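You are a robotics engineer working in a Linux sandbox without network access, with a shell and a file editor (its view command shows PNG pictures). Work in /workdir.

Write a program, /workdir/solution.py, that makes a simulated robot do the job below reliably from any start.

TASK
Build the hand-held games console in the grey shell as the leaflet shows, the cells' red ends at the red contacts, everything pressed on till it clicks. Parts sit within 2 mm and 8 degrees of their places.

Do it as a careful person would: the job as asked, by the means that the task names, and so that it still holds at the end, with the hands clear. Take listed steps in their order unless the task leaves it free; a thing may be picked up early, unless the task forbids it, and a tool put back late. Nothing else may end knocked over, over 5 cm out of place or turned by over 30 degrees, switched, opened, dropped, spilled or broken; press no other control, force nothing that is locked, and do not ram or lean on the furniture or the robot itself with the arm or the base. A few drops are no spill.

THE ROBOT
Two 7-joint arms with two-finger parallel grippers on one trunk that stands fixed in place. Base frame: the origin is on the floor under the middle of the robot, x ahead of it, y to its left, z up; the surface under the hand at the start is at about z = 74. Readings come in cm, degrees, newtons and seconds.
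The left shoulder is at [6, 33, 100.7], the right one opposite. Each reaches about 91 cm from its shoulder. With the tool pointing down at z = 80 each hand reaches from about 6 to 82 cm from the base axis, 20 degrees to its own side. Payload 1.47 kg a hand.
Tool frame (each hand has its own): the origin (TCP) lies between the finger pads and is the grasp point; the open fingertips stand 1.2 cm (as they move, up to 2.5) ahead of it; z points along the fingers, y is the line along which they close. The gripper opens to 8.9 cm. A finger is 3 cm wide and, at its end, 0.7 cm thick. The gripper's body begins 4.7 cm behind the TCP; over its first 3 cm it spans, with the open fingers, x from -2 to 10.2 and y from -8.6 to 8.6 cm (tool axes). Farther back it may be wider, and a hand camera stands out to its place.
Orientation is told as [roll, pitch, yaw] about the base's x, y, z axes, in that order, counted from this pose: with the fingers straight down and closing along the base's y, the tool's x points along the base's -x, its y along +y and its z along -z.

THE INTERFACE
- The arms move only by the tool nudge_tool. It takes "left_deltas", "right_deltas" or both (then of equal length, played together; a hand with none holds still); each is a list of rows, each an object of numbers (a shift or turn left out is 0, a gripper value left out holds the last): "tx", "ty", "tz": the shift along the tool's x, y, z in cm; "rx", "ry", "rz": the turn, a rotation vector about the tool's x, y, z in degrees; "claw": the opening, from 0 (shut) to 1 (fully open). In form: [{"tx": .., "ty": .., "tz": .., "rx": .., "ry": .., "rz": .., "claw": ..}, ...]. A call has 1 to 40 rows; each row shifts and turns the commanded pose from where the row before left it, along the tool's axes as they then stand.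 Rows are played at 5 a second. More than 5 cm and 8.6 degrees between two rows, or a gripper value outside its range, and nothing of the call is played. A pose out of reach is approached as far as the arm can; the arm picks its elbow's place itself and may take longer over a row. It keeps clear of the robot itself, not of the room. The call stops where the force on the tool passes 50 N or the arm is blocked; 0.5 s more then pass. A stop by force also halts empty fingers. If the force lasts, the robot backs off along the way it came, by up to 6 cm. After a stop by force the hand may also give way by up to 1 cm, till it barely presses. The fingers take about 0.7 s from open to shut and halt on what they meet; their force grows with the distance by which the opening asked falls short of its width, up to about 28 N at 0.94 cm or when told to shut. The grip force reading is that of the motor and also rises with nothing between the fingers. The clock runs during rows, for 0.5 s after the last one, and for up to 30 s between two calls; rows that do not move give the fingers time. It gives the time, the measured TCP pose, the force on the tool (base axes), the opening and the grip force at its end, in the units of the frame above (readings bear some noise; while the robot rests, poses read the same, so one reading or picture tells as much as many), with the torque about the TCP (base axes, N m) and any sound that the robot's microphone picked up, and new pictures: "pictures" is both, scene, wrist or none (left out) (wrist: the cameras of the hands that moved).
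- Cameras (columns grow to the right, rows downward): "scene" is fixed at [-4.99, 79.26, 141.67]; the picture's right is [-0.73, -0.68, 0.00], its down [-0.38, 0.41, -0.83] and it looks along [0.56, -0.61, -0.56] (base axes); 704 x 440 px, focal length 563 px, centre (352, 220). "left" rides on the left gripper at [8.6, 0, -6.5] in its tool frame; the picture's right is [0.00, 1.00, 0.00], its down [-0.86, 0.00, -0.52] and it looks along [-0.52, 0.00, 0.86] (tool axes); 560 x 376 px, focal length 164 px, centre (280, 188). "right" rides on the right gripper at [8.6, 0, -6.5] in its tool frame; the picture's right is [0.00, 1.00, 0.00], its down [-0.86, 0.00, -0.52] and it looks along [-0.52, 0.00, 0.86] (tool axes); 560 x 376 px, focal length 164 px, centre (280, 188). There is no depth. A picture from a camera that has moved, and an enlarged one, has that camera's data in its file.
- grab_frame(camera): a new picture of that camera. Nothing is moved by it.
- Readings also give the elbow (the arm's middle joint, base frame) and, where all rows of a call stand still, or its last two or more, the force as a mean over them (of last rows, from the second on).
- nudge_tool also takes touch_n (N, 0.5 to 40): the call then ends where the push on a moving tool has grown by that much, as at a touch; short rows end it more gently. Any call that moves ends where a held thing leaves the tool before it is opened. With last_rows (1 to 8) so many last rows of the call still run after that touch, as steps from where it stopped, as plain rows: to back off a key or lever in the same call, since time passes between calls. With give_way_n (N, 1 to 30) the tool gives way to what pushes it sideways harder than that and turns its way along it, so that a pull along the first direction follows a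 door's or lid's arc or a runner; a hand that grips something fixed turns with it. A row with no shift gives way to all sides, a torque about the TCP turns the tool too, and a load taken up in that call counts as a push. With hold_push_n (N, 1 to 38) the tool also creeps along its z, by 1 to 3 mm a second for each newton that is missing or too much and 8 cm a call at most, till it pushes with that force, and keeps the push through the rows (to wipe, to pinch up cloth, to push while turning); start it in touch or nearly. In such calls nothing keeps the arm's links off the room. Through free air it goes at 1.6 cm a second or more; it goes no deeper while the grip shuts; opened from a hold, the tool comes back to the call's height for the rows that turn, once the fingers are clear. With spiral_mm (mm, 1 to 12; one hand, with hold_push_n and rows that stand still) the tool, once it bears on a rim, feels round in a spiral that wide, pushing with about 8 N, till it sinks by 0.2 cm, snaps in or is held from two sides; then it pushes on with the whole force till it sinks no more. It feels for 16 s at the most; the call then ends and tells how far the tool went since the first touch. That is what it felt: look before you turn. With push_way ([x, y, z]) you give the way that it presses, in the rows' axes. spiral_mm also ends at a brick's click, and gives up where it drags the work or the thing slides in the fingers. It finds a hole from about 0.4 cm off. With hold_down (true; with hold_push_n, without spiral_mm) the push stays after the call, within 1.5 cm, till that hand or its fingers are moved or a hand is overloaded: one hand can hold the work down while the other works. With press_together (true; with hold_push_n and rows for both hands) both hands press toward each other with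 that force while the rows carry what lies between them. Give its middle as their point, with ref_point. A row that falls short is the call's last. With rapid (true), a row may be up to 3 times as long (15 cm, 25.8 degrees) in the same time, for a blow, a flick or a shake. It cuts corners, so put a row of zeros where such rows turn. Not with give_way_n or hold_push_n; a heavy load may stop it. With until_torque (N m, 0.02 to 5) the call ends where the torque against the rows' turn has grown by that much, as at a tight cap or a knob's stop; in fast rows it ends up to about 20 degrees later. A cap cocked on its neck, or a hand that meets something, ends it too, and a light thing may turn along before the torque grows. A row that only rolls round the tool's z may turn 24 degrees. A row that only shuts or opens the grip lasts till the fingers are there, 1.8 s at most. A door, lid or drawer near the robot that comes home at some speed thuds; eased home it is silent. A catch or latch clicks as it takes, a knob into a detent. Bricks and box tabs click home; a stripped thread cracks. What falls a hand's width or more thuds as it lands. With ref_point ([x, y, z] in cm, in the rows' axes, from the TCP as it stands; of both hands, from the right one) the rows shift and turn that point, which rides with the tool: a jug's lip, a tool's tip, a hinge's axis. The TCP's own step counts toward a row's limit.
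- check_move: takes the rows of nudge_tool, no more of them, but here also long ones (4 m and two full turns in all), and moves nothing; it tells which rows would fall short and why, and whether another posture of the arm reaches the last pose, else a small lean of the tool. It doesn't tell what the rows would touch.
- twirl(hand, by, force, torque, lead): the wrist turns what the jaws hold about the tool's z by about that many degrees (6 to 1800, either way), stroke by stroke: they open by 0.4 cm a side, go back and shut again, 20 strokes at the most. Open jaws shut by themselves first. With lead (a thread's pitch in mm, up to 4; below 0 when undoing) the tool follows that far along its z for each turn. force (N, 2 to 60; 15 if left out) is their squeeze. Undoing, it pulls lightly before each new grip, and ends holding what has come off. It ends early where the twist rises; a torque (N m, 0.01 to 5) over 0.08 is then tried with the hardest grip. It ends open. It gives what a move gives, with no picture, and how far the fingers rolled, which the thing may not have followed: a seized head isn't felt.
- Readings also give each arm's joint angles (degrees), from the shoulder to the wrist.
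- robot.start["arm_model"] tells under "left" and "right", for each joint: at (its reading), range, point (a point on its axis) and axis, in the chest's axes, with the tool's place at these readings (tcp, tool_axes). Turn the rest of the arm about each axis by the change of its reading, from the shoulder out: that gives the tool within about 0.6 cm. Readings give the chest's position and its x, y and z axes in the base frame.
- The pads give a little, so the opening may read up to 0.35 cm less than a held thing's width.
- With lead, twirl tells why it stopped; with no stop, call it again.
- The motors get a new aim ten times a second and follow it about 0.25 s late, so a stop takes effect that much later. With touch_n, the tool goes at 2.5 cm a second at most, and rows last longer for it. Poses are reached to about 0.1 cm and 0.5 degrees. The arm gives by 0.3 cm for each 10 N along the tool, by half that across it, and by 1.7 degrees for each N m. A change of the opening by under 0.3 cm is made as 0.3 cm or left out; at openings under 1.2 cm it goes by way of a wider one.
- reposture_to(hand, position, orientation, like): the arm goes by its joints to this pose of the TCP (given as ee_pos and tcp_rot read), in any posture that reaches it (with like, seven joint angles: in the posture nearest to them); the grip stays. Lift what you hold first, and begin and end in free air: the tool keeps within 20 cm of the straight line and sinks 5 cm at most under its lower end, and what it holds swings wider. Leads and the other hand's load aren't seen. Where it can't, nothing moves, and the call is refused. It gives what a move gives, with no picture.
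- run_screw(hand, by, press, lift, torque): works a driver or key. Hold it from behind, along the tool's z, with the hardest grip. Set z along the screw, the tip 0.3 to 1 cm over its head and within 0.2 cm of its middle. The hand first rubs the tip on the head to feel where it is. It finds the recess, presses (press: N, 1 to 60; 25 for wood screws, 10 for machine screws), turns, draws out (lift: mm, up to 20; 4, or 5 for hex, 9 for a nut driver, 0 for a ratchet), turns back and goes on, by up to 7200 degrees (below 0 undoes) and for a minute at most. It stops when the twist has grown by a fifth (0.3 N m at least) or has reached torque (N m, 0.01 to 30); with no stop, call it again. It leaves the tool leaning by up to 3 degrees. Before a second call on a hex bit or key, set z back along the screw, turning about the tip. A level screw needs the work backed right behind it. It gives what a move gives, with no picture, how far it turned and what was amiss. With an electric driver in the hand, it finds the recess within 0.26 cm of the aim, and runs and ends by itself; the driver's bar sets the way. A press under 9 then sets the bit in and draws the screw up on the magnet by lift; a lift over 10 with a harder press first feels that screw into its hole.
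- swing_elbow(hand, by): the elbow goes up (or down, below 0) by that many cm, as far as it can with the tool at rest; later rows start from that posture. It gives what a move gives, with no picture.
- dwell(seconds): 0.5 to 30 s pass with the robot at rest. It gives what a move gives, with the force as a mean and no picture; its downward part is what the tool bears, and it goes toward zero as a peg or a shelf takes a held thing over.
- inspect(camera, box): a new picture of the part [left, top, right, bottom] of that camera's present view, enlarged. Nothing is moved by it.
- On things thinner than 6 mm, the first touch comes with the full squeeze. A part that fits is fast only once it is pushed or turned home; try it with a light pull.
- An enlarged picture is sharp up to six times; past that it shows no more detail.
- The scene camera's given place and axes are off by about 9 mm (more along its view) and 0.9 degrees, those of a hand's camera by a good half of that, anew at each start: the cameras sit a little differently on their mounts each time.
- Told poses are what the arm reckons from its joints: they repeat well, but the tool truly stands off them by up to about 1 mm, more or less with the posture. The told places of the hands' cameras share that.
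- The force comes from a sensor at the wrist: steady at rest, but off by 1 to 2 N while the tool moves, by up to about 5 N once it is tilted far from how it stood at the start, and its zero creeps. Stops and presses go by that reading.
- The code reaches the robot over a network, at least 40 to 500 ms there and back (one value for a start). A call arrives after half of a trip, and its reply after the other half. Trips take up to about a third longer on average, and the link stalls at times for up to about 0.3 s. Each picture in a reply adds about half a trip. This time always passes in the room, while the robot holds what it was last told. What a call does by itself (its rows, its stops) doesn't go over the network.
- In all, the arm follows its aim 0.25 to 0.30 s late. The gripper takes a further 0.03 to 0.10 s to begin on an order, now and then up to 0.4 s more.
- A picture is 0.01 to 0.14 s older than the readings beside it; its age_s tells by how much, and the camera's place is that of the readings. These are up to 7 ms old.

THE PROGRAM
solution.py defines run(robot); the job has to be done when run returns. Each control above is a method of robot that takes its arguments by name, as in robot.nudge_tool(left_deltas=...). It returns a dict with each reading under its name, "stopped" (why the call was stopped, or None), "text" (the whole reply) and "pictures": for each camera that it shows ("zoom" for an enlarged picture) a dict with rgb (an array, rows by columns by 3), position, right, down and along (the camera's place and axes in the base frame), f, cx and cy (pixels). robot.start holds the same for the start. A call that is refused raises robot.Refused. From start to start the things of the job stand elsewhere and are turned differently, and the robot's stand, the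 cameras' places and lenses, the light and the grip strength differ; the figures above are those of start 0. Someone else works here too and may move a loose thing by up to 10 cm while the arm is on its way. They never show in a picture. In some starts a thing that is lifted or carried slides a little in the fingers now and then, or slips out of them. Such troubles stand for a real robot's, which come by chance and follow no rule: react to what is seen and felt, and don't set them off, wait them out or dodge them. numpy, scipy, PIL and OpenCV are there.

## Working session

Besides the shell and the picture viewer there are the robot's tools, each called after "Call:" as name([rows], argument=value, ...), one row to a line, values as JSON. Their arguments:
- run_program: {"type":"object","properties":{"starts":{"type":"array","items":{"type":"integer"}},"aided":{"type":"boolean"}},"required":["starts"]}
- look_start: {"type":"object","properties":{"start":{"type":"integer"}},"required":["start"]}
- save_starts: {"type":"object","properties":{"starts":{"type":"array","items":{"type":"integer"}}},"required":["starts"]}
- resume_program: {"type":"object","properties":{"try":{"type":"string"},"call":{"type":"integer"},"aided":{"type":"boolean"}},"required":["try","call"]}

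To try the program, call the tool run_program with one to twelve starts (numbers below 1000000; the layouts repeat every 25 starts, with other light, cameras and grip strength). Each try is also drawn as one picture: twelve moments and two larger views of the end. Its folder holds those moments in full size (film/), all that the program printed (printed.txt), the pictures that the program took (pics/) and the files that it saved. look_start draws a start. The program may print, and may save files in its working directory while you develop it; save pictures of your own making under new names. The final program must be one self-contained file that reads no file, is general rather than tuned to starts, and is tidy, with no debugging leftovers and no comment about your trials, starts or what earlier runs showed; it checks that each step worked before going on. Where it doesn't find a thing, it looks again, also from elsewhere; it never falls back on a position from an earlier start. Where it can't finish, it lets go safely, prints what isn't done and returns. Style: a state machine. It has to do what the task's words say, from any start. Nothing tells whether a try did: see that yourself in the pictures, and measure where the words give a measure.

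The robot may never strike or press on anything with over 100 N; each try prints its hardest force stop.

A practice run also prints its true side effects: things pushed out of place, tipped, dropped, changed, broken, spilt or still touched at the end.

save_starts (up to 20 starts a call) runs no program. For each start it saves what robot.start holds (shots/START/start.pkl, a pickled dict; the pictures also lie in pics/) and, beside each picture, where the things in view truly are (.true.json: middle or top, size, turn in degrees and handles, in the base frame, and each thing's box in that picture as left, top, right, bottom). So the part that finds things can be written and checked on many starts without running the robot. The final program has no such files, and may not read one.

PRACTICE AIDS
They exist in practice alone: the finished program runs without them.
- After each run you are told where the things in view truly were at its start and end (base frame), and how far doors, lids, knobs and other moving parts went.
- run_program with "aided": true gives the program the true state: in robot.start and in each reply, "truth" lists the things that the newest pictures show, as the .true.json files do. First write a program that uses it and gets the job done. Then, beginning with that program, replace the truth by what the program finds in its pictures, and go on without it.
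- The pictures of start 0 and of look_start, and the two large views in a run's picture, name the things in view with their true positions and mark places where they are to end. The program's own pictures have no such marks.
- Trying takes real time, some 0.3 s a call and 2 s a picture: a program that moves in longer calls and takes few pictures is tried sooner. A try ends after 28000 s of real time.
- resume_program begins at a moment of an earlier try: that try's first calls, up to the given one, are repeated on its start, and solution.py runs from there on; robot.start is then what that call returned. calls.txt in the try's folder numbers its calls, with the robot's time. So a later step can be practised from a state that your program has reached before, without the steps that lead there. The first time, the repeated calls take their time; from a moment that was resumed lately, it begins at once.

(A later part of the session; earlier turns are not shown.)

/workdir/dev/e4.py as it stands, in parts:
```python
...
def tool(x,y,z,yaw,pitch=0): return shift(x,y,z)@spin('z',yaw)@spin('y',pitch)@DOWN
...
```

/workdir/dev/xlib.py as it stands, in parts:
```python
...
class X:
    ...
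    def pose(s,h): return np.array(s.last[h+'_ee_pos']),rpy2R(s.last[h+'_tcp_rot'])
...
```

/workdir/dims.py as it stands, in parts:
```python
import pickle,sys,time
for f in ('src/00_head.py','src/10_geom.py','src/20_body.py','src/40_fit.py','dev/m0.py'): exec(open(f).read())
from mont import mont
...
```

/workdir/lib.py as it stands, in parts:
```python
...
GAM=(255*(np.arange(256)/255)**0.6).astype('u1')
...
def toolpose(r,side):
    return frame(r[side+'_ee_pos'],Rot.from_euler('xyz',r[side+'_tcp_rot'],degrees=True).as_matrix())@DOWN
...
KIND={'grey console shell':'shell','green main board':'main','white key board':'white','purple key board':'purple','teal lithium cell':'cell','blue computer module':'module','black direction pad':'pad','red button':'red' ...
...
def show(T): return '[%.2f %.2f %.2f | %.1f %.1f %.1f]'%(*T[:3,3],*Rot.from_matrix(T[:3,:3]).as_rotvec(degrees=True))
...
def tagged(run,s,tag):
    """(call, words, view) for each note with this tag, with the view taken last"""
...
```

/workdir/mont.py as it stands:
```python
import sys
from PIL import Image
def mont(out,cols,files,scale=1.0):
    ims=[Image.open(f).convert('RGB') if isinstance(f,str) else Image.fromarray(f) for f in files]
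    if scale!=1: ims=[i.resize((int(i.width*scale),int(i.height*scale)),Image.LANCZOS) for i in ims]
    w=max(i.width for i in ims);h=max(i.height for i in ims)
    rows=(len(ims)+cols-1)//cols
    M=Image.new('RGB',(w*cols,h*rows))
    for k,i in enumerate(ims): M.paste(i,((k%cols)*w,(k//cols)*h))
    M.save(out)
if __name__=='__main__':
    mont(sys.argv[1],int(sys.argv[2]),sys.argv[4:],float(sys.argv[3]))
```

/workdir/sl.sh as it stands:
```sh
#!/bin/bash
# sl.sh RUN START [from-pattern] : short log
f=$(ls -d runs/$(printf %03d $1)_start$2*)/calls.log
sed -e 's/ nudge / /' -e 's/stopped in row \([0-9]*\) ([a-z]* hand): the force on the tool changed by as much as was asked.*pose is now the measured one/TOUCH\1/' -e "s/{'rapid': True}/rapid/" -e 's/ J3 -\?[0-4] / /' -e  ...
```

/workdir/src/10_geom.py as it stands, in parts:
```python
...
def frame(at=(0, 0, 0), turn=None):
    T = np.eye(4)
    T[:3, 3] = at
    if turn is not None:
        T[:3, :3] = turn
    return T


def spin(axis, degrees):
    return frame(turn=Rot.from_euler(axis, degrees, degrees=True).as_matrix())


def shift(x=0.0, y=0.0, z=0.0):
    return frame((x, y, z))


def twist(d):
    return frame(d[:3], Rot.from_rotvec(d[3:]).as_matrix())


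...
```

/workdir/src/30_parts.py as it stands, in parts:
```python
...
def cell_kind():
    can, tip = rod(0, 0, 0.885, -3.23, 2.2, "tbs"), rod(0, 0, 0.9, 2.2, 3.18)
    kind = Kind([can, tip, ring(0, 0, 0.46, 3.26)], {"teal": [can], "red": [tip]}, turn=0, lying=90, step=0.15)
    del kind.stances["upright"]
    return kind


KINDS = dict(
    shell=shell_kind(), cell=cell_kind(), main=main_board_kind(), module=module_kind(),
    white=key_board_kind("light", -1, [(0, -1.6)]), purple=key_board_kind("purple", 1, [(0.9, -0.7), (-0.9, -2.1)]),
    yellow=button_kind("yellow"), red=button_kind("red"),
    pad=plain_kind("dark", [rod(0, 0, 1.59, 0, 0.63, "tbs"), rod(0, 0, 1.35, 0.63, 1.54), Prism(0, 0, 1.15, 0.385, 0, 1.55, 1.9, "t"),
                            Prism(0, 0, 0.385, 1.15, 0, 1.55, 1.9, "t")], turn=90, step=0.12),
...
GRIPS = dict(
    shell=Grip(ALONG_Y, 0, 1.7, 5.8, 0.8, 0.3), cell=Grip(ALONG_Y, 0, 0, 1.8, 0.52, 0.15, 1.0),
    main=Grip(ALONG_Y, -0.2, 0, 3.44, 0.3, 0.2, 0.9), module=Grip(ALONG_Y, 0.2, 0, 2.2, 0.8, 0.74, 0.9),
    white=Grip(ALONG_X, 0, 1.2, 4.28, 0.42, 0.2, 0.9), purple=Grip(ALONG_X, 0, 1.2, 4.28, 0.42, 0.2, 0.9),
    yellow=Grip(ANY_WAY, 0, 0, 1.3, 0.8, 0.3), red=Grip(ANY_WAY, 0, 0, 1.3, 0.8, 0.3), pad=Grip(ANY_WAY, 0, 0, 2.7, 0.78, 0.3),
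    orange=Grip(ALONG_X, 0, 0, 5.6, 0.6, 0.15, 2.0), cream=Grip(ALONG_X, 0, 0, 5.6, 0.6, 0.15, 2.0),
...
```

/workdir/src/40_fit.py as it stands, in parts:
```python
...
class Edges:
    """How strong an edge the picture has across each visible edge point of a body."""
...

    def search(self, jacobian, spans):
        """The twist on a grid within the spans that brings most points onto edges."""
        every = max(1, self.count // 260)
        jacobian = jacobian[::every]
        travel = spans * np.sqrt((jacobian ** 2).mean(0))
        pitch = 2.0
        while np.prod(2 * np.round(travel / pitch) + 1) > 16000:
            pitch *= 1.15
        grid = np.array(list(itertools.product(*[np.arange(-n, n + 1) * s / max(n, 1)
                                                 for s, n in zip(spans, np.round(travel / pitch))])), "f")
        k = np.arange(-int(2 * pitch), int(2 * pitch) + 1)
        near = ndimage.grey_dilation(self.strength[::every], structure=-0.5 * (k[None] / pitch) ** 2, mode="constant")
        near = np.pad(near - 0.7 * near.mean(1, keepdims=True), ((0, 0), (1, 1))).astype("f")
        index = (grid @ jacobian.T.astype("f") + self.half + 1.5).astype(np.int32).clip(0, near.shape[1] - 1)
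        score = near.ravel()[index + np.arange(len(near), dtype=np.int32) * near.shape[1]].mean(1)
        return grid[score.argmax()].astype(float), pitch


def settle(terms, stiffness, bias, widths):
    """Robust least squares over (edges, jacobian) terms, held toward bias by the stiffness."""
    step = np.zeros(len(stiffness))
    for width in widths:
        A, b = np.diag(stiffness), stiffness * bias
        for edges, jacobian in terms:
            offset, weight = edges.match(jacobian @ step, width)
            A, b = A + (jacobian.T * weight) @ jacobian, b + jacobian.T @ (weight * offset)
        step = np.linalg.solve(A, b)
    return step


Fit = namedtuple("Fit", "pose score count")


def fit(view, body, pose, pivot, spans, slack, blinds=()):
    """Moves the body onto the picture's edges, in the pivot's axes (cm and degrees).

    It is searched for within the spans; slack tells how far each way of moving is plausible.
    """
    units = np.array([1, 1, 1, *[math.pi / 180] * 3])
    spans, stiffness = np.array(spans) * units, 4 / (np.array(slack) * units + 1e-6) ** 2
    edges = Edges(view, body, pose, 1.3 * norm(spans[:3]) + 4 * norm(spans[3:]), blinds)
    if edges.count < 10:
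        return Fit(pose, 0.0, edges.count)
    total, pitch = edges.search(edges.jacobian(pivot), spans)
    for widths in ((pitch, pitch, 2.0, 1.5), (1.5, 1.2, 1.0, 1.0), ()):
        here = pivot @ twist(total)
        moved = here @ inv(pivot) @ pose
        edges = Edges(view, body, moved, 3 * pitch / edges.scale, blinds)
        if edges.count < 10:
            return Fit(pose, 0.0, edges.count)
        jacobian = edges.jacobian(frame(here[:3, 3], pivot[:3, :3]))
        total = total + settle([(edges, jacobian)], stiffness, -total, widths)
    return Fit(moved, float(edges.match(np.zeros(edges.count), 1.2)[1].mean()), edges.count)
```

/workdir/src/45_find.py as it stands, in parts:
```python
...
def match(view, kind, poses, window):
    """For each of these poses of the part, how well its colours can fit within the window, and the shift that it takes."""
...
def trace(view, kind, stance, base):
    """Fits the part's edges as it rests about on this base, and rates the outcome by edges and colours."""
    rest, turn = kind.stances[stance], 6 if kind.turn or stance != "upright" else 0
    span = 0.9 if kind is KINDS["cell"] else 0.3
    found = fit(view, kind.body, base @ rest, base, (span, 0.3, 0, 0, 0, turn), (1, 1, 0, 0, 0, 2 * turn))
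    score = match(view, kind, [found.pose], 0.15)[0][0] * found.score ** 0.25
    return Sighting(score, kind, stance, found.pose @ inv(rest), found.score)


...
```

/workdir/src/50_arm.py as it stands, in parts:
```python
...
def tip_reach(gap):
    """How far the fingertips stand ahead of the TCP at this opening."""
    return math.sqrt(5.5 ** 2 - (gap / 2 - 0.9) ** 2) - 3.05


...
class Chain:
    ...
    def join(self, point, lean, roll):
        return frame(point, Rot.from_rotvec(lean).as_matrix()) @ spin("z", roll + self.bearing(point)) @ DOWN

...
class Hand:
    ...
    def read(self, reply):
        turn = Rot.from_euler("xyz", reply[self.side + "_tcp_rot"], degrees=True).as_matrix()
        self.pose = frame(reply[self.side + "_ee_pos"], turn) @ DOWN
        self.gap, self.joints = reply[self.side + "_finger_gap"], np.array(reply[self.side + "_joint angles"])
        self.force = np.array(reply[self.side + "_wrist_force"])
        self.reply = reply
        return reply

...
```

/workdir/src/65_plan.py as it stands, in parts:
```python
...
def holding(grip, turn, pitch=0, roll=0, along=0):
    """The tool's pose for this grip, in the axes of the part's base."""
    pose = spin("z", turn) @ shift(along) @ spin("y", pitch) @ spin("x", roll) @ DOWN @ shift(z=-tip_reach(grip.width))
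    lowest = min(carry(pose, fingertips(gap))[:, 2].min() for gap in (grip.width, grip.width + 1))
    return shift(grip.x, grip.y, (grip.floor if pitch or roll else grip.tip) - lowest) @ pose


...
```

```bash
cd /workdir; cp -r src src_v1; python - <<'E'
import re
def sub(f,a,b,n=1):
    s=open(f).read(); assert s.count(a)>=1,(f,a); open(f,'w').write(s.replace(a,b) if n==0 else s.replace(a,b,n))
# ---- multi-view fit
f='src/40_fit.py'; s=open(f).read()
i=s.index('    def search(self, jacobian, spans):'); j=s.index('def settle(')
s=s[:i].rstrip()+'''


def scan(terms, spans):
    """The twist on a grid within the spans that brings most points of the (edges, jacobian) terms onto edges."""
    travel = spans * np.sqrt((np.vstack([jacobian for _, jacobian in terms]) ** 2).mean(0))
    pitch = 2.0
    while np.prod(2 * np.round(travel / pitch) + 1) > 16000:
        pitch *= 1.15
    grid = np.array(list(itertools.product(*[np.arange(-n, n + 1) * s / max(n, 1)
                                             for s, n in zip(spans, np.round(travel / pitch))])), "f")
    k, score = np.arange(-int(2 * pitch), int(2 * pitch) + 1), 0
    for edges, jacobian in terms:
        every = max(1, edges.count * len(terms) // 260)
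        near = ndimage.grey_dilation(edges.strength[::every], structure=-0.5 * (k[None] / pitch) ** 2, mode="constant")
        near = np.pad(near - 0.7 * near.mean(1, keepdims=True), ((0, 0), (1, 1))).astype("f")
        index = (grid @ jacobian[::every].T.astype("f") + edges.half + 1.5).astype(np.int32).clip(0, near.shape[1] - 1)
        score = score + near.ravel()[index + np.arange(len(near), dtype=np.int32) * near.shape[1]].mean(1)
    return grid[score.argmax()].astype(float), pitch


'''+s[j:]
i=s.index('Fit = namedtuple')
s=s[:i]+'''Fit = namedtuple("Fit", "pose score count")


def fit(views, body, pose, pivot, spans, slack, blinds=()):
    """Moves the body onto the pictures' edges, in the pivot's axes (cm and degrees).

    It is searched for within the spans; slack tells how far each way of moving is plausible.
    """
    def terms_at(place, axes, reach):
        found = [Edges(view, body, place, reach, blinds) for view in views]
        return [(edges, edges.jacobian(axes)) for edges in found if edges.count >= 10]

    units = np.array([1, 1, 1, *[math.pi / 180] * 3])
    spans, stiffness = np.array(spans) * units, 4 / (np.array(slack) * units + 1e-6) ** 2
    terms = terms_at(pose, pivot, 1.3 * norm(spans[:3]) + 4 * norm(spans[3:]))
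    if not terms:
        return Fit(pose, 0.0, 0)
    total, pitch = scan(terms, spans)
    for widths in ((pitch, pitch, 2.0, 1.5), (1.5, 1.2, 1.0, 1.0), ()):
        here = pivot @ twist(total)
        moved = here @ inv(pivot) @ pose
        terms = terms_at(moved, frame(here[:3, 3], pivot[:3, :3]), 3 * pitch / terms[0][0].scale)
        if not terms:
            return Fit(pose, 0.0, 0)
        total = total + settle(terms, stiffness, -total, widths)
    weights = np.concatenate([edges.match(np.zeros(edges.count), 1.2)[1] for edges, _ in terms])
    return Fit(moved, float(weights.mean()), len(weights))
'''
open(f,'w').write(s)
sub('src/45_find.py','fit(view, kind.body','fit([view], kind.body')
E
cat > t3.py <<'E'
from lib import *
# replay held fits: near / wide / perturbed
import random
rng=np.random.default_rng(0)
for s in (1,7,4):
    S=None; step=0
    for n,w,v in tagged(11,s,'held')[::2]:
        name=w[0]; k=KINDS[name]; g=GRIPS[name]; rest=k.stances['lying' if name=='cell' else 'upright']; sq=1 if (k.turn or name=='cell') else 0
        pivot=v.tool@shift(z=tip_reach(v.gap)-.6)
        def near(p): return fit([v],k.body,p,pivot,(.2,.1,0,0,0,1*sq),(.2,.1,.01,0,.5,1.5*sq))
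        def wide(p): return fit([v],k.body,p,pivot,(.7,0,.7,0,8,0),(1,.1,1,0,8,1.5*sq))
        c=[v.tool@inv(holding(g,t))@rest for t in (g.turns if len(g.turns)<5 else (0,) if not sq else range(0,90,15))]
        a=max((near(p) for p in c),key=lambda f:f.score); t0=time.time(); b=wide(a.pose); dt=time.time()-t0
        d=np.array([rng.uniform(-.5,.5),0,rng.uniform(-.5,.5),0,rng.uniform(-.1,.1),0]); p=pivot@twist(d)@inv(pivot)@a.pose
        a2,b2=near(p),wide(p); D=lambda f:show(inv(pivot)@f.pose@inv(a.pose)@pivot)
        print(s,'%6s near %.2f wide %.2f %s | slid: near %.2f wide %.2f %s %.1fs'%(name,a.score,b.score,D(b),a2.score,b2.score,D(b2),dt))
E
python t3.py
```

```text
1   cell near 0.66 wide 0.79 [0.19 -0.01 -0.17 | 0.0 1.2 -0.2] | slid: near 0.54 wide 0.79 [0.19 -0.02 -0.17 | -0.0 1.2 -0.2] 0.0s
1   cell near 0.64 wide 0.79 [0.28 0.01 -0.27 | -0.0 1.7 0.2] | slid: near 0.40 wide 0.79 [0.28 0.01 -0.26 | -0.0 1.7 0.2] 0.0s
1   main near 0.74 wide 0.74 [0.01 -0.00 -0.01 | 0.0 -0.0 -0.0] | slid: near 0.59 wide 0.74 [0.01 -0.00 -0.01 | 0.0 -0.0 -0.0] 0.0s
1 module near 0.84 wide 0.84 [0.00 0.00 -0.00 | -0.0 -0.2 -0.0] | slid: near 0.45 wide 0.59 [-0.06 -0.01 -0.03 | 0.0 3.2 0.0] 0.0s
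1  white near 0.62 wide 0.75 [0.11 -0.00 -0.13 | 0.0 0.7 -0.0] | slid: near 0.47 wide 0.75 [0.11 -0.00 -0.13 | 0.0 0.7 -0.0] 0.0s
1 purple near 0.76 wide 0.78 [0.04 -0.00 -0.05 | -0.0 0.3 -0.0] | slid: near 0.44 wide 0.78 [0.04 -0.00 -0.05 | 0.0 0.3 -0.0] 0.1s
1 yellow near 0.73 wide 0.76 [-0.11 0.00 0.12 | -0.0 0.8 0.0] | slid: near 0.49 wide 0.75 [-0.11 0.00 0.11 | -0.0 0.7 0.0] 0.0s
1    red near 0.70 wide 0.78 [-0.18 -0.01 0.18 | 0.0 1.6 -0.0] | slid: near 0.78 wide 0.78 [-0.18 -0.01 0.18 | 0.0 1.7 0.0] 0.0s
1    pad near 0.61 wide 0.62 [-0.03 -0.00 0.03 | -0.0 0.1 0.2] | slid: near 0.45 wide 0.62 [-0.03 -0.00 0.03 | -0.0 0.2 0.2] 0.0s
1 orange near 0.59 wide 0.60 [0.02 -0.00 -0.03 | 0.0 0.2 -0.0] | slid: near 0.31 wide 0.65 [0.02 0.02 0.12 | 0.0 1.8 -0.6] 0.0s
1  cream near 0.73 wide 0.76 [-0.02 0.00 0.03 | 0.0 -0.2 0.0] | slid: near 0.36 wide 0.76 [-0.02 0.00 0.03 | 0.0 -0.2 0.0] 0.0s
1 screen near 0.85 wide 0.85 [0.01 -0.00 -0.01 | -0.0 0.0 0.0] | slid: near 0.80 wide 0.85 [0.01 -0.00 -0.01 | -0.0 0.0 -0.0] 0.0s
1    cap near 0.68 wide 0.72 [-0.05 0.00 0.05 | 0.0 0.7 -0.0] | slid: near 0.46 wide 0.72 [-0.05 0.00 0.05 | 0.0 0.7 0.0] 0.0s
1    cap near 0.78 wide 0.78 [-0.02 0.00 0.02 | -0.0 0.2 0.0] | slid: near 0.71 wide 0.78 [-0.02 0.00 0.02 | -0.0 0.2 0.0] 0.0s
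7   cell near 0.73 wide 0.75 [0.05 -0.00 -0.06 | 0.0 0.6 0.1] | slid: near 0.68 wide 0.77 [0.07 -0.00 -0.11 | -0.0 1.5 -0.1] 0.0s
7   cell near 0.70 wide 0.80 [0.35 -0.01 -0.43 | 0.0 4.1 -0.1] | slid: near 0.73 wide 0.64 [0.42 -0.01 -0.74 | -0.0 -3.4 0.1] 0.0s
7   main near 0.77 wide 0.77 [-0.00 -0.00 0.00 | -0.0 -0.1 0.0] | slid: near 0.48 wide 0.77 [-0.00 -0.00 0.00 | -0.0 -0.1 0.0] 0.0s
7 module near 0.72 wide 0.76 [0.06 0.01 -0.07 | 0.0 0.0 0.1] | slid: near 0.46 wide 0.76 [0.06 0.01 -0.07 | 0.0 0.0 0.1] 0.0s
7  white near 0.74 wide 0.79 [0.06 -0.00 -0.07 | 0.0 0.3 -0.0] | slid: near 0.26 wide 0.79 [0.06 -0.00 -0.07 | -0.0 0.3 -0.0] 0.0s
7 purple near 0.73 wide 0.74 [0.03 0.00 -0.05 | -0.0 0.2 0.1] | slid: near 0.54 wide 0.74 [0.03 0.00 -0.05 | 0.0 0.2 0.1] 0.0s
7 yellow near 0.72 wide 0.76 [-0.14 -0.00 0.16 | 0.0 1.6 -0.0] | slid: near 0.43 wide 0.76 [-0.14 -0.00 0.15 | 0.0 1.4 -0.0] 0.0s
7    red near 0.66 wide 0.72 [-0.08 0.00 0.10 | -0.0 2.1 0.0] | slid: near 0.56 wide 0.72 [-0.08 0.00 0.10 | -0.0 2.2 0.0] 0.0s
7    pad near 0.67 wide 0.67 [-0.01 -0.00 0.02 | 0.0 -0.3 -0.3] | slid: near 0.45 wide 0.67 [-0.02 -0.00 0.02 | -0.0 -0.3 -0.3] 0.0s
7 orange near 0.72 wide 0.73 [0.02 0.00 -0.03 | -0.0 0.2 0.1] | slid: near 0.35 wide 0.78 [0.03 0.00 -0.00 | 0.0 -0.3 -0.0] 0.0s
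7  cream near 0.66 wide 0.72 [0.03 -0.00 -0.06 | -0.0 0.2 -0.1] | slid: near 0.33 wide 0.72 [0.03 -0.00 -0.06 | -0.0 0.2 -0.1] 0.0s
7 screen near 0.77 wide 0.79 [0.00 0.00 -0.02 | -0.0 -0.1 -0.0] | slid: near 0.43 wide 0.79 [0.00 0.00 -0.02 | 0.0 -0.1 -0.0] 0.0s
7    cap near 0.66 wide 0.67 [0.03 0.00 -0.03 | 0.0 0.2 -0.0] | slid: near 0.28 wide 0.67 [0.03 0.00 -0.03 | 0.0 0.3 0.0] 0.0s
7    cap near 0.84 wide 0.85 [-0.04 0.00 0.03 | 0.0 0.2 -0.0] | slid: near 0.74 wide 0.85 [-0.04 0.00 0.04 | 0.0 0.2 0.0] 0.0s
4   cell near 0.66 wide 0.83 [0.27 0.01 -0.28 | -0.0 1.9 -0.3] | slid: near 0.61 wide 0.83 [0.28 0.01 -0.28 | 0.0 1.9 -0.4] 0.0s
4   cell near 0.68 wide 0.78 [0.13 0.01 -0.15 | -0.0 0.9 -0.0] | slid: near 0.77 wide 0.78 [0.13 0.01 -0.16 | 0.0 1.0 -0.0] 0.0s
4   main near 0.70 wide 0.71 [0.02 -0.00 -0.04 | -0.0 -0.0 0.0] | slid: near 0.39 wide 0.71 [0.02 -0.00 -0.04 | 0.0 -0.0 0.0] 0.0s
4 module near 0.79 wide 0.83 [0.04 0.00 -0.06 | 0.0 -0.1 -0.0] | slid: near 0.50 wide 0.83 [0.05 0.00 -0.06 | 0.0 -0.1 -0.0] 0.0s
4  white near 0.76 wide 0.76 [0.01 0.00 -0.01 | 0.0 0.0 0.0] | slid: near 0.43 wide 0.76 [0.01 0.00 -0.01 | -0.0 0.0 0.0] 0.0s
4 purple near 0.72 wide 0.80 [-0.10 0.00 0.12 | 0.0 -0.5 0.1] | slid: near 0.44 wide 0.80 [-0.10 0.00 0.12 | 0.0 -0.5 0.1] 0.0s
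4 yellow near 0.76 wide 0.81 [-0.13 -0.00 0.15 | -0.0 0.6 0.0] | slid: near 0.51 wide 0.81 [-0.13 -0.00 0.14 | -0.0 0.0 0.0] 0.0s
4    red near 0.49 wide 0.47 [0.31 0.03 0.24 | -0.0 -1.6 -0.0] | slid: near 0.47 wide 0.52 [-0.41 0.00 0.31 | -0.0 14.1 0.0] 0.0s
4    pad near 0.64 wide 0.64 [0.02 0.00 -0.03 | 0.0 0.6 0.3] | slid: near 0.53 wide 0.64 [0.02 -0.00 -0.02 | -0.0 0.6 0.3] 0.0s
4 orange near 0.55 wide 0.60 [0.13 -0.01 0.02 | -0.0 -1.2 -0.1] | slid: near 0.32 wide 0.58 [0.08 -0.01 0.12 | 0.0 2.5 0.3] 0.0s
4  cream near 0.76 wide 0.81 [0.03 -0.00 -0.05 | -0.0 0.2 -0.0] | slid: near 0.55 wide 0.82 [0.03 -0.00 -0.05 | 0.0 0.2 -0.0] 0.0s
4 screen near 0.78 wide 0.81 [0.01 0.00 -0.03 | -0.0 -0.2 -0.0] | slid: near 0.54 wide 0.81 [0.01 0.00 -0.03 | -0.0 -0.1 -0.0] 0.0s
4    cap near 0.64 wide 0.68 [-0.04 -0.00 0.06 | -0.0 1.3 0.0] | slid: near 0.46 wide 0.68 [-0.04 -0.00 0.06 | -0.0 1.3 -0.0] 0.0s
4    cap near 0.76 wide 0.82 [-0.12 0.00 0.13 | 0.0 0.1 -0.0] | slid: near 0.58 wide 0.82 [-0.12 0.00 0.13 | 0.0 0.1 -0.0] 0.0s
```

```bash
cd /workdir; cat > t3.py <<'E'
from lib import *
out={}
for s in (1,7,4,6):
    L=[x for x in pickle.load(open('runs/011_start%d/log.pkl'%s,'rb')) if x[0]!='view']; R=tagged(11,s,'relocate'); H=tagged(11,s,'held')
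    for (n,w,v),(n2,_,v2) in zip(H[::2],H[1::2]):
        m,w0,u=[r for r in R if r[0]<n][-1]; name=w[0]; k=KINDS[name]; st='lying' if name=='cell' else 'upright'; rest=k.stances[st]; sq=1 if (k.turn or name=='cell') else 0
        ts=[t for t in u.truth if KIND.get(t['name'])==name]; t=min(ts,key=lambda t:norm(np.array(t['centre'])-u.tool[:3,3]))
        z=74.4 if name=='cell' and t['foot_top_z'][0]>74.2 else 74
        B=max((trace(u,k,st,shift(*t['centre'][:2],z)@spin('z',t['yaw']+a)) for a in ((90,270) if name=='cell' else (0,))),key=lambda r:r.score).base
        g=[i for i in range(m,n) if L[i][0]=='nudge_tool' and L[i][1].get(u.side+'_deltas',[{}])[0].get('claw')==0][-1]
        held=inv(toolpose(L[g][2],u.side))@B; o=[]
        for vv in (v,v2):
            pivot=vv.tool@shift(z=tip_reach(vv.gap)-.6); p=vv.tool@held@rest
            f=fit([vv],k.body,p,pivot,(.5,.15,0,0,3,1.5*sq),(.5,.1,.01,0,.5,1.5*sq)); d=inv(pivot)@f.pose@inv(p)@pivot
            o.append('%.2f %5.2f %5.2f %4.1f'%(f.score,d[0,3],d[1,3],Rot.from_matrix(d[:3,:3]).as_rotvec(degrees=True)[1]))
        out.setdefault(name,[]).append('%d: '%s+' / '.join(o))
for k,v in out.items(): print('%6s'%k,'   '.join(v))
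E
python t3.py
```

```text
  cell 1: 0.67 -0.09 -0.07  0.1 / 0.64 -0.09 -0.07  0.1   1: 0.65 -0.04 -0.06  0.1 / 0.62 -0.04 -0.06  0.1   7: 0.72 -0.11  0.10 -0.1 / 0.67 -0.11  0.11 -0.1   7: 0.70 -0.21  0.06 -1.0 / 0.54 -0.19  0.07 -0.5   4: 0.66 -0.02  0.00  0.1 / 0.60 -0.02  0.01  0.0   4: 0.68 -0.09 -0.01 -0.4 / 0.61 -0.08  0.05 -0.4   6: 0.62 -0.05  0.08  0.5 / 0.63 -0.09  0.07  0.1   6: 0.60 -0.08 -0.03  0.6 / 0.59 -0.11 -0.03  0.1
  main 1: 0.74 -0.05 -0.04 -0.6 / 0.72 -0.04 -0.03 -0.3   7: 0.77  0.01  0.02 -0.2 / 0.78  0.00  0.02 -0.0   4: 0.71 -0.10 -0.00 -0.3 / 0.69 -0.11 -0.01 -0.6   6: 0.62  0.09 -0.06 -1.6 / 0.66  0.10 -0.06 -1.5
module 1: 0.78 -0.06 -0.06 -0.6 / 0.77 -0.05 -0.07 -0.6   7: 0.72 -0.04  0.04 -0.9 / 0.77 -0.03  0.05 -1.0   4: 0.79 -0.03  0.01 -0.6 / 0.80 -0.03  0.00 -0.6
 white 1: 0.71  0.00 -0.04 -0.4 / 0.69 -0.00 -0.04 -0.4   7: 0.79 -0.03  0.03 -0.2 / 0.79 -0.03  0.03 -0.2   4: 0.73  0.02 -0.04 -0.6 / 0.72  0.01 -0.04 -0.5
purple 1: 0.80 -0.05  0.02  0.1 / 0.80 -0.04  0.01  0.1   7: 0.75 -0.01 -0.04 -0.1 / 0.76 -0.01 -0.04 -0.3   4: 0.80 -0.07 -0.08  0.1 / 0.79 -0.07 -0.08  0.0
yellow 1: 0.71 -0.07  0.05 -0.1 / 0.72 -0.06  0.05  0.2   7: 0.70 -0.07  0.02  0.1 / 0.67 -0.08  0.01  0.1   4: 0.77 -0.03  0.01 -0.1 / 0.83 -0.04  0.01  0.0
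   red 1: 0.73 -0.02 -0.02  0.1 / 0.69 -0.02 -0.04  0.0   7: 0.68  0.08  0.05  0.2 / 0.72  0.08  0.02 -0.2   4: 0.39 -0.11 -0.09  0.0 / 0.40 -0.15 -0.09  0.0
   pad 1: 0.62 -0.09  0.04  0.1 / 0.63 -0.09  0.04  0.1   7: 0.67  0.04 -0.08  0.0 / 0.67  0.04 -0.08  0.1   4: 0.63 -0.09  0.07  0.2 / 0.59 -0.09  0.07  0.1
orange 1: 0.60  0.00 -0.00 -0.8 / 0.62  0.02 -0.00  1.6   7: 0.73 -0.02  0.08  0.0 / 0.74 -0.03  0.08  0.1   4: 0.59  0.01  0.02  1.7 / 0.63  0.03 -0.00  2.0
 cream 1: 0.73 -0.02 -0.02 -0.5 / 0.72 -0.02 -0.02 -0.3   7: 0.70  0.02  0.02 -0.6 / 0.68  0.02  0.02 -0.6   4: 0.81 -0.05  0.00 -0.3 / 0.78 -0.05  0.00 -0.2
screen 1: 0.85 -0.09  0.02  0.1 / 0.82 -0.09  0.02  0.1   7: 0.79 -0.02 -0.02 -0.2 / 0.77 -0.02 -0.02 -0.2   4: 0.77 -0.03 -0.06  0.2 / 0.76 -0.03 -0.06  0.2
   cap 1: 0.70 -0.07 -0.03  0.5 / 0.62 -0.08 -0.03  0.4   1: 0.76 -0.04  0.03  0.2 / 0.74 -0.03  0.04  0.3   7: 0.68 -0.04  0.02  0.2 / 0.65 -0.04  0.01  0.2   7: 0.84 -0.10 -0.04  0.3 / 0.80 -0.10 -0.04  0.3   4: 0.63 -0.10 -0.04  0.7 / 0.69 -0.10 -0.06  0.6   4: 0.78 -0.09 -0.07  0.2 / 0.75 -0.08 -0.05  0.4
```

```bash
cd /workdir; sed -i 's/rod(0, 0, 0.885, -3.23, 2.2, "tbs"), rod(0, 0, 0.9, 2.2, 3.18)/rod(0, 0, 0.9, -3.23, 2.2, "tbs"), rod(0, 0, 0.91, 2.2, 3.18)/' src/30_parts.py; python t3.py | head -1; python - <<'E'
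from lib import *
ims=[]
for s,i in ((7,2),(1,0),(4,14),(4,12)):
    n,w,v=tagged(11,s,'held')[i]; ims.append(cv2.resize(GAM[v.rgb],(560,376)))
cv2.imwrite('v/a.png',np.vstack([np.hstack(ims[:2]),np.hstack(ims[2:])])[...,::-1])
E
```

```text
  cell 1: 0.72 -0.05 -0.09  0.3 / 0.68 -0.06 -0.09  0.4   1: 0.69 -0.02 -0.07  0.2 / 0.59 -0.02 -0.05  0.3   7: 0.72 -0.13  0.06  0.2 / 0.71 -0.11  0.10 -0.1   7: 0.74 -0.20  0.08 -0.7 / 0.70 -0.21  0.07 -0.7   4: 0.70 -0.00  0.01  0.2 / 0.65  0.00  0.01  0.2   4: 0.77 -0.09 -0.01 -0.4 / 0.76 -0.09 -0.01 -0.3   6: 0.63 -0.04  0.07  0.5 / 0.64 -0.05  0.05  0.3   6: 0.61 -0.08 -0.03  0.5 / 0.65 -0.09 -0.00  0.3
```

View /workdir/v/a.png

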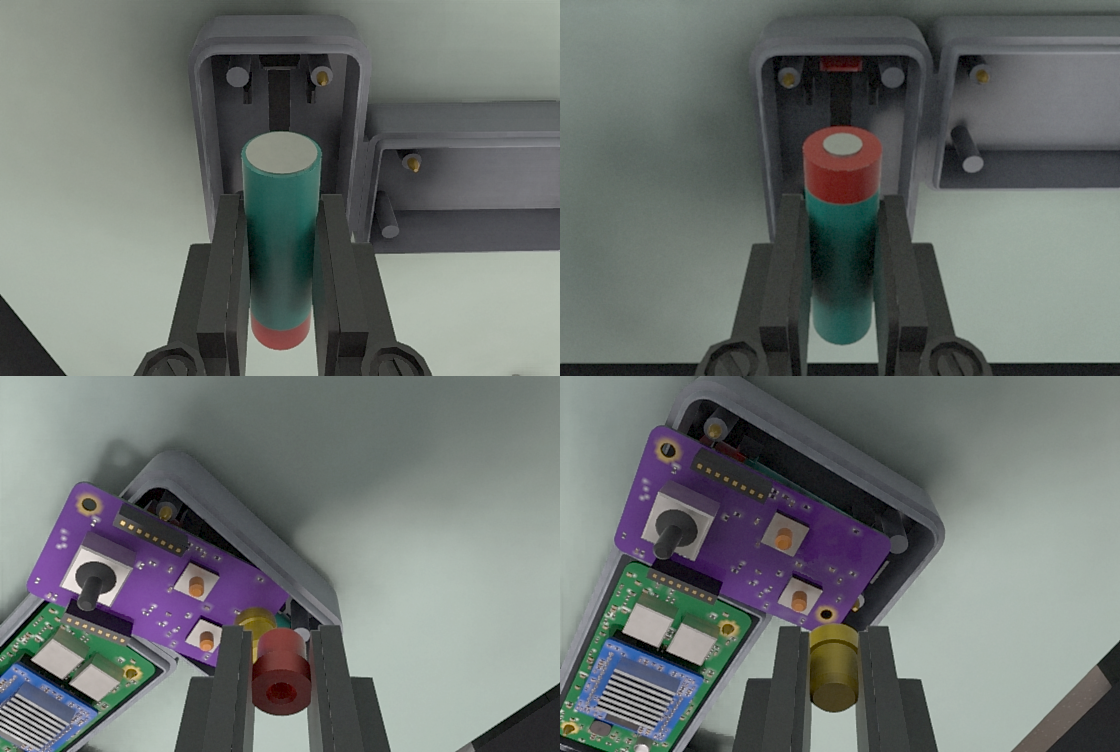

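```bash
cd /workdir; python - <<'E'
from lib import *
for s in range(12):
    T={}
    for f in glob.glob('shots/%d/pics/*.true.json'%s)+glob.glob('shots/%d/*.true.json'%s):
        d=json.load(open(f)); d=d if isinstance(d,list) else d.get('things',d)
        for t in d:
            if t['name'] in KIND: T[(t['name'],round(t['centre'][0]),round(t['centre'][1]))]=t
    print(s,[(KIND[t['name']],t['tilt']) for t in T.values() if t['tilt']>2 or 'button' in t['name']])
L=[x for x in pickle.load(open('runs/011_start4/log.pkl','rb')) if x[0]!='view']; last=None
for i,x in enumerate(L):
    for t in x[2].get('truth') or []:
        if t['name']=='red button' and (c:=(np.round(t['centre']).tolist(),t['tilt'],t['yaw']))!=last: print(i,t['centre'],t['tilt'],t['yaw']); last=c
E
./sl.sh 11 4 | grep -A32 "===== red" | cut -c1-150 | head -50
```

```text
0 [('red', 97), ('yellow', 97)]
1 [('red', 97), ('yellow', 97)]
2 [('red', 97), ('yellow', 97)]
3 [('red', 97), ('yellow', 97)]
4 [('red', 97), ('yellow', 97)]
5 [('red', 97), ('yellow', 97)]
6 [('red', 97), ('yellow', 97)]
7 [('red', 97), ('yellow', 97)]
8 [('red', 97), ('yellow', 97)]
9 [('red', 97), ('yellow', 97)]
10 [('red', 97), ('yellow', 97)]
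11 [('yellow', 97)]
0 [65.6, -3.0, 74.7] 97 -178.0
280 [65.6, -3.1, 74.9] 97 133.0
281 [65.5, -3.1, 76.4] 97 133.0
282 [52.3, -9.1, 83.1] 42 -30.0
283 [50.4, -8.2, 74.9] 180 172.0
289 [50.5, -8.1, 74.9] 179 172.0
290 [50.5, -8.1, 76.4] 179 172.0
291 [39.5, -5.4, 80.9] 180 -180.0
293 [39.6, -5.4, 79.5] 179 178.0
295 [39.9, -5.3, 78.7] 180 178.0
296 [39.9, -5.3, 77.6] 180 178.0
297 [40.0, -5.3, 77.6] 179 178.0
299 [40.1, -5.2, 77.6] 178 178.0
300 [40.2, -5.1, 77.5] 176 174.0
301 [40.2, -5.1, 77.6] 176 173.0
302 [40.2, -4.9, 77.5] 162 169.0
303 [39.8, -7.3, 74.8] 97 168.0
304 [39.8, -6.9, 74.8] 108 168.0
305 [39.8, -7.0, 74.7] 97 168.0
322 [40.0, -7.1, 74.7] 96 168.0
375 [39.9, -7.1, 74.7] 98 168.0
376 [39.7, -7.2, 74.7] 97 169.0
401 [39.8, -7.2, 74.7] 96 169.0
406 [38.8, -8.7, 74.7] 96 178.0
   > ===== red button stage right 0.6
#276 t499.2 rapid r n17 [64.81 -3.0 80.71] [0.2 -13.6 0.4] F[-0.4 -0.4 0.3] g3.08/0 J3 30 J7 -128 hardest press of base trunk or arm so far: 51 N
   > relocate red [(0.96 0.83) (0.96 0.83) (0.76 0.41)] [-0.02 0.05 -0.00 | 0.0 -0.0 1.7]
#278 t500.8  r n3 [64.79 -3.04 79.36] [0.1 -14.2 2.6] F[0.0 -0.3 0.2] g3.08/0 J3 29 J7 -129 hardest press of base trunk or arm so far: 51 N
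#279 t502.6 touch_n: 6 r n6 [65.01 -3.12 76.82] [-0.2 -13.9 2.7] F[0.2 -0.4 0.7] g3.08/0 J3 28 J7 -128 hardest press of base trunk or arm so far: 51 N
#280 t503.8  r n1 [65.0 -3.13 76.82] [-0.2 -13.9 2.7] F[0.0 -0.3 0.3] g1.56/28 J3 28 J7 -128 hardest press of base trunk or arm so far: 51 N
   > grasp off [-0.13 -0.07 -0.00 | 0.1 0.1 -0.3]
#281 t504.8  r n2 [64.91 -3.11 78.35] [-0.2 -13.8 2.7] F[-0.3 -0.4 0.0] g1.56/28 J3 28 J7 -129 hardest press of base trunk or arm so far: 51 N
#282 t508.7 rapid r n18 [53.25 -10.04 84.68] [12.9 40.9 -23.4] F[-1.0 0.2 -0.4] g1.56/28 J3 43 J7 -136 the right forearm leant on something up to 48 N
   > MISHAP stopped in row 13 (right hand): the arm was blocked (forearm on something outside)
#283 t510.9 rapid r n8 [53.3 -9.98 92.02] [0.2 -0.1 -28.4] F[-0.4 -0.4 0.0] g8.84/0 J3 41 J7 -117 heard: thud | hardest press of base trunk or arm so 
   > search [(0.83 upright array([50.54 -8.27])) (0.72 lying array([50.55 -8.48])) (0.72 lying array([50.7  -8.14]))]
   > choose at 284
   > ===== red button seat right 0.9
#285 t515.9 rapid r n14 [50.49 -8.38 81.17] [0.5 0.0 120.4] F[-0.4 -0.3 0.0] g2.84/0 J3 11 J7 92 hardest press of base trunk or arm so far: 51 N
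   > relocate red [(0.75 0.34) (0.78 0.41)] [-0.19 0.33 0.00 | -0.0 0.0 -0.0]
#287 t517.3  r n3 [50.23 -7.88 79.89] [0.0 0.0 119.9] F[-0.4 -0.4 0.1] g2.80/0 J3 10 J7 94 hardest press of base trunk or arm so far: 51 N
#288 t519.1 touch_n: 6 r n6 [50.36 -7.94 77.24] [0.0 0.0 119.9] F[0.0 -0.3 0.1] g2.84/0 J3 10 J7 94 hardest press of base trunk or arm so far: 51 N
#289 t520.1  r n1 [50.36 -7.94 77.24] [0.0 0.0 119.9] F[-0.4 -0.4 0.4] g1.52/28 J3 10 J7 94 hardest press of base trunk or arm so far: 51 N
   > grasp off [0.00 -0.00 0.00 | 0.0 -0.0 0.1]
#290 t521.1  r n2 [50.33 -7.95 78.71] [0.0 -0.1 119.9] F[-0.5 -0.1 0.0] g1.52/28 J3 10 J7 94 hardest press of base trunk or arm so far: 51 N
#291 t523.7 rapid r n10 [39.35 -5.27 83.18] [-0.3 0.1 128.3] F[-0.2 -0.1 0.2] g1.52/28 J3 16 J7 93 hardest press of base trunk or arm so far: 51 N
   > held red 0.39 137 [-0.12 -0.09 -0.00 | -0.0 0.0 0.0]
   > shell 0.32 1449 [-0.15 0.10 -0.00 | 0.0 -0.0 -1.9] z 74.00
   > parent 0.37 369 [-0.01 -0.00 -0.09 | 0.0 -0.0 0.8]
#293 t525.4  r n4 [39.48 -5.19 81.74] [0.3 0.1 126.3] F[-0.7 -0.1 0.0] g1.52/28 J3 16 J7 96 hardest press of base trunk or arm so far: 51 N
   > held red 0.44 138 [-0.02 0.20 0.00 | -0.0 -0.1 -0.0]
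   > shell 0.32 1257 [0.06 0.13 -0.00 | -0.0 -0.0 0.0] z 73.99
   > parent 0.35 358 [0.00 -0.10 -0.04 | 0.0 -0.0 0.5]
#295 t527.0  r n3 [39.7 -5.12 80.96] [-0.2 0.0 125.7] F[-0.8 -0.3 -0.1] g1.52/28 J3 15 J7 97 hardest press of base trunk or arm so far: 51 N
   > entry [-0.04 0.10 0.83 | 0.2 -0.1 -0.4]
#296 t528.8 touch_n: 3 r n5 [39.76 -5.17 79.89] [-0.2 0.1 126.3] F[-0.6 -0.4 0.6] g1.52/28 J3 15 J7 97 hardest press of base trunk or arm so far: 51 N
   > touch [0.02 0.03 -0.24 | 0.1 -0.2 0.2]
#297 t530.3 hold_push_n: 6 r n5 [39.79 -5.15 79.88] [0.1 0.1 126.3] F[-1.2 -0.8 5.9] g1.52/27 J3 15 J7 97 hardest press of base trunk or arm so far: 5
   > push 6 [0.04 0.04 -0.25 | -0.1 0.1 0.2]
#298 t531.9 hold_push_n: 12 r n5 [39.83 -5.12 79.87] [0.1 0.2 126.3] F[-2.8 -2.2 12.2] g1.52/27 J3 15 J7 97 hardest press of base trunk or arm so far:
   > push 12 [0.08 0.06 -0.26 | -0.1 0.0 0.2]
#299 t533.5 hold_push_n: 20 r n5 [39.92 -4.99 79.83] [-0.1 0.2 126.3] F[-3.4 -3.2 18.8] g1.52/28 J3 15 J7 97 hardest press of base trunk or arm so far
   > push 20 [0.20 0.19 -0.30 | -0.0 -0.1 0.2]
#300 t535.1 hold_push_n: 30 r n5 [40.05 -4.88 79.12] [-0.4 0.2 126.3] F[-4.5 -4.0 25.0] g1.52/28 J3 14 J7 98 hardest press of base trunk or arm so far
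   > push 30 [0.35 0.29 -1.02 | 0.1 -0.4 0.2]
#301 t551.9 hold_push_n: 25 spiral_mm: 2 r n3 [40.0 -4.85 79.12] [-0.1 0.4 125.1] F[-0.3 -3.9 10.4] g1.52/28 J3 14 J7 99 the right tool went since the
   > spiral [0.30 0.31 -1.02 | -0.2 -0.2 -1.0]
#302 t553.8  r n1 [39.92 -4.84 79.17] [-0.1 0.4 125.1] F[-0.8 -0.4 1.2] g2.08/0 J3 14 J7 99 hardest press of base trunk or arm so far: 51 N
#303 t555.3  r n5 [39.75 -4.79 82.18] [-0.1 0.4 125.6] F[-0.7 0.2 0.2] g2.08/0 J3 14 J7 97 hardest press of base trunk or arm so far: 51 N
   > after 0.3 196 [-0.35 -0.13 -0.30 | 0.0 0.0 0.0]
```

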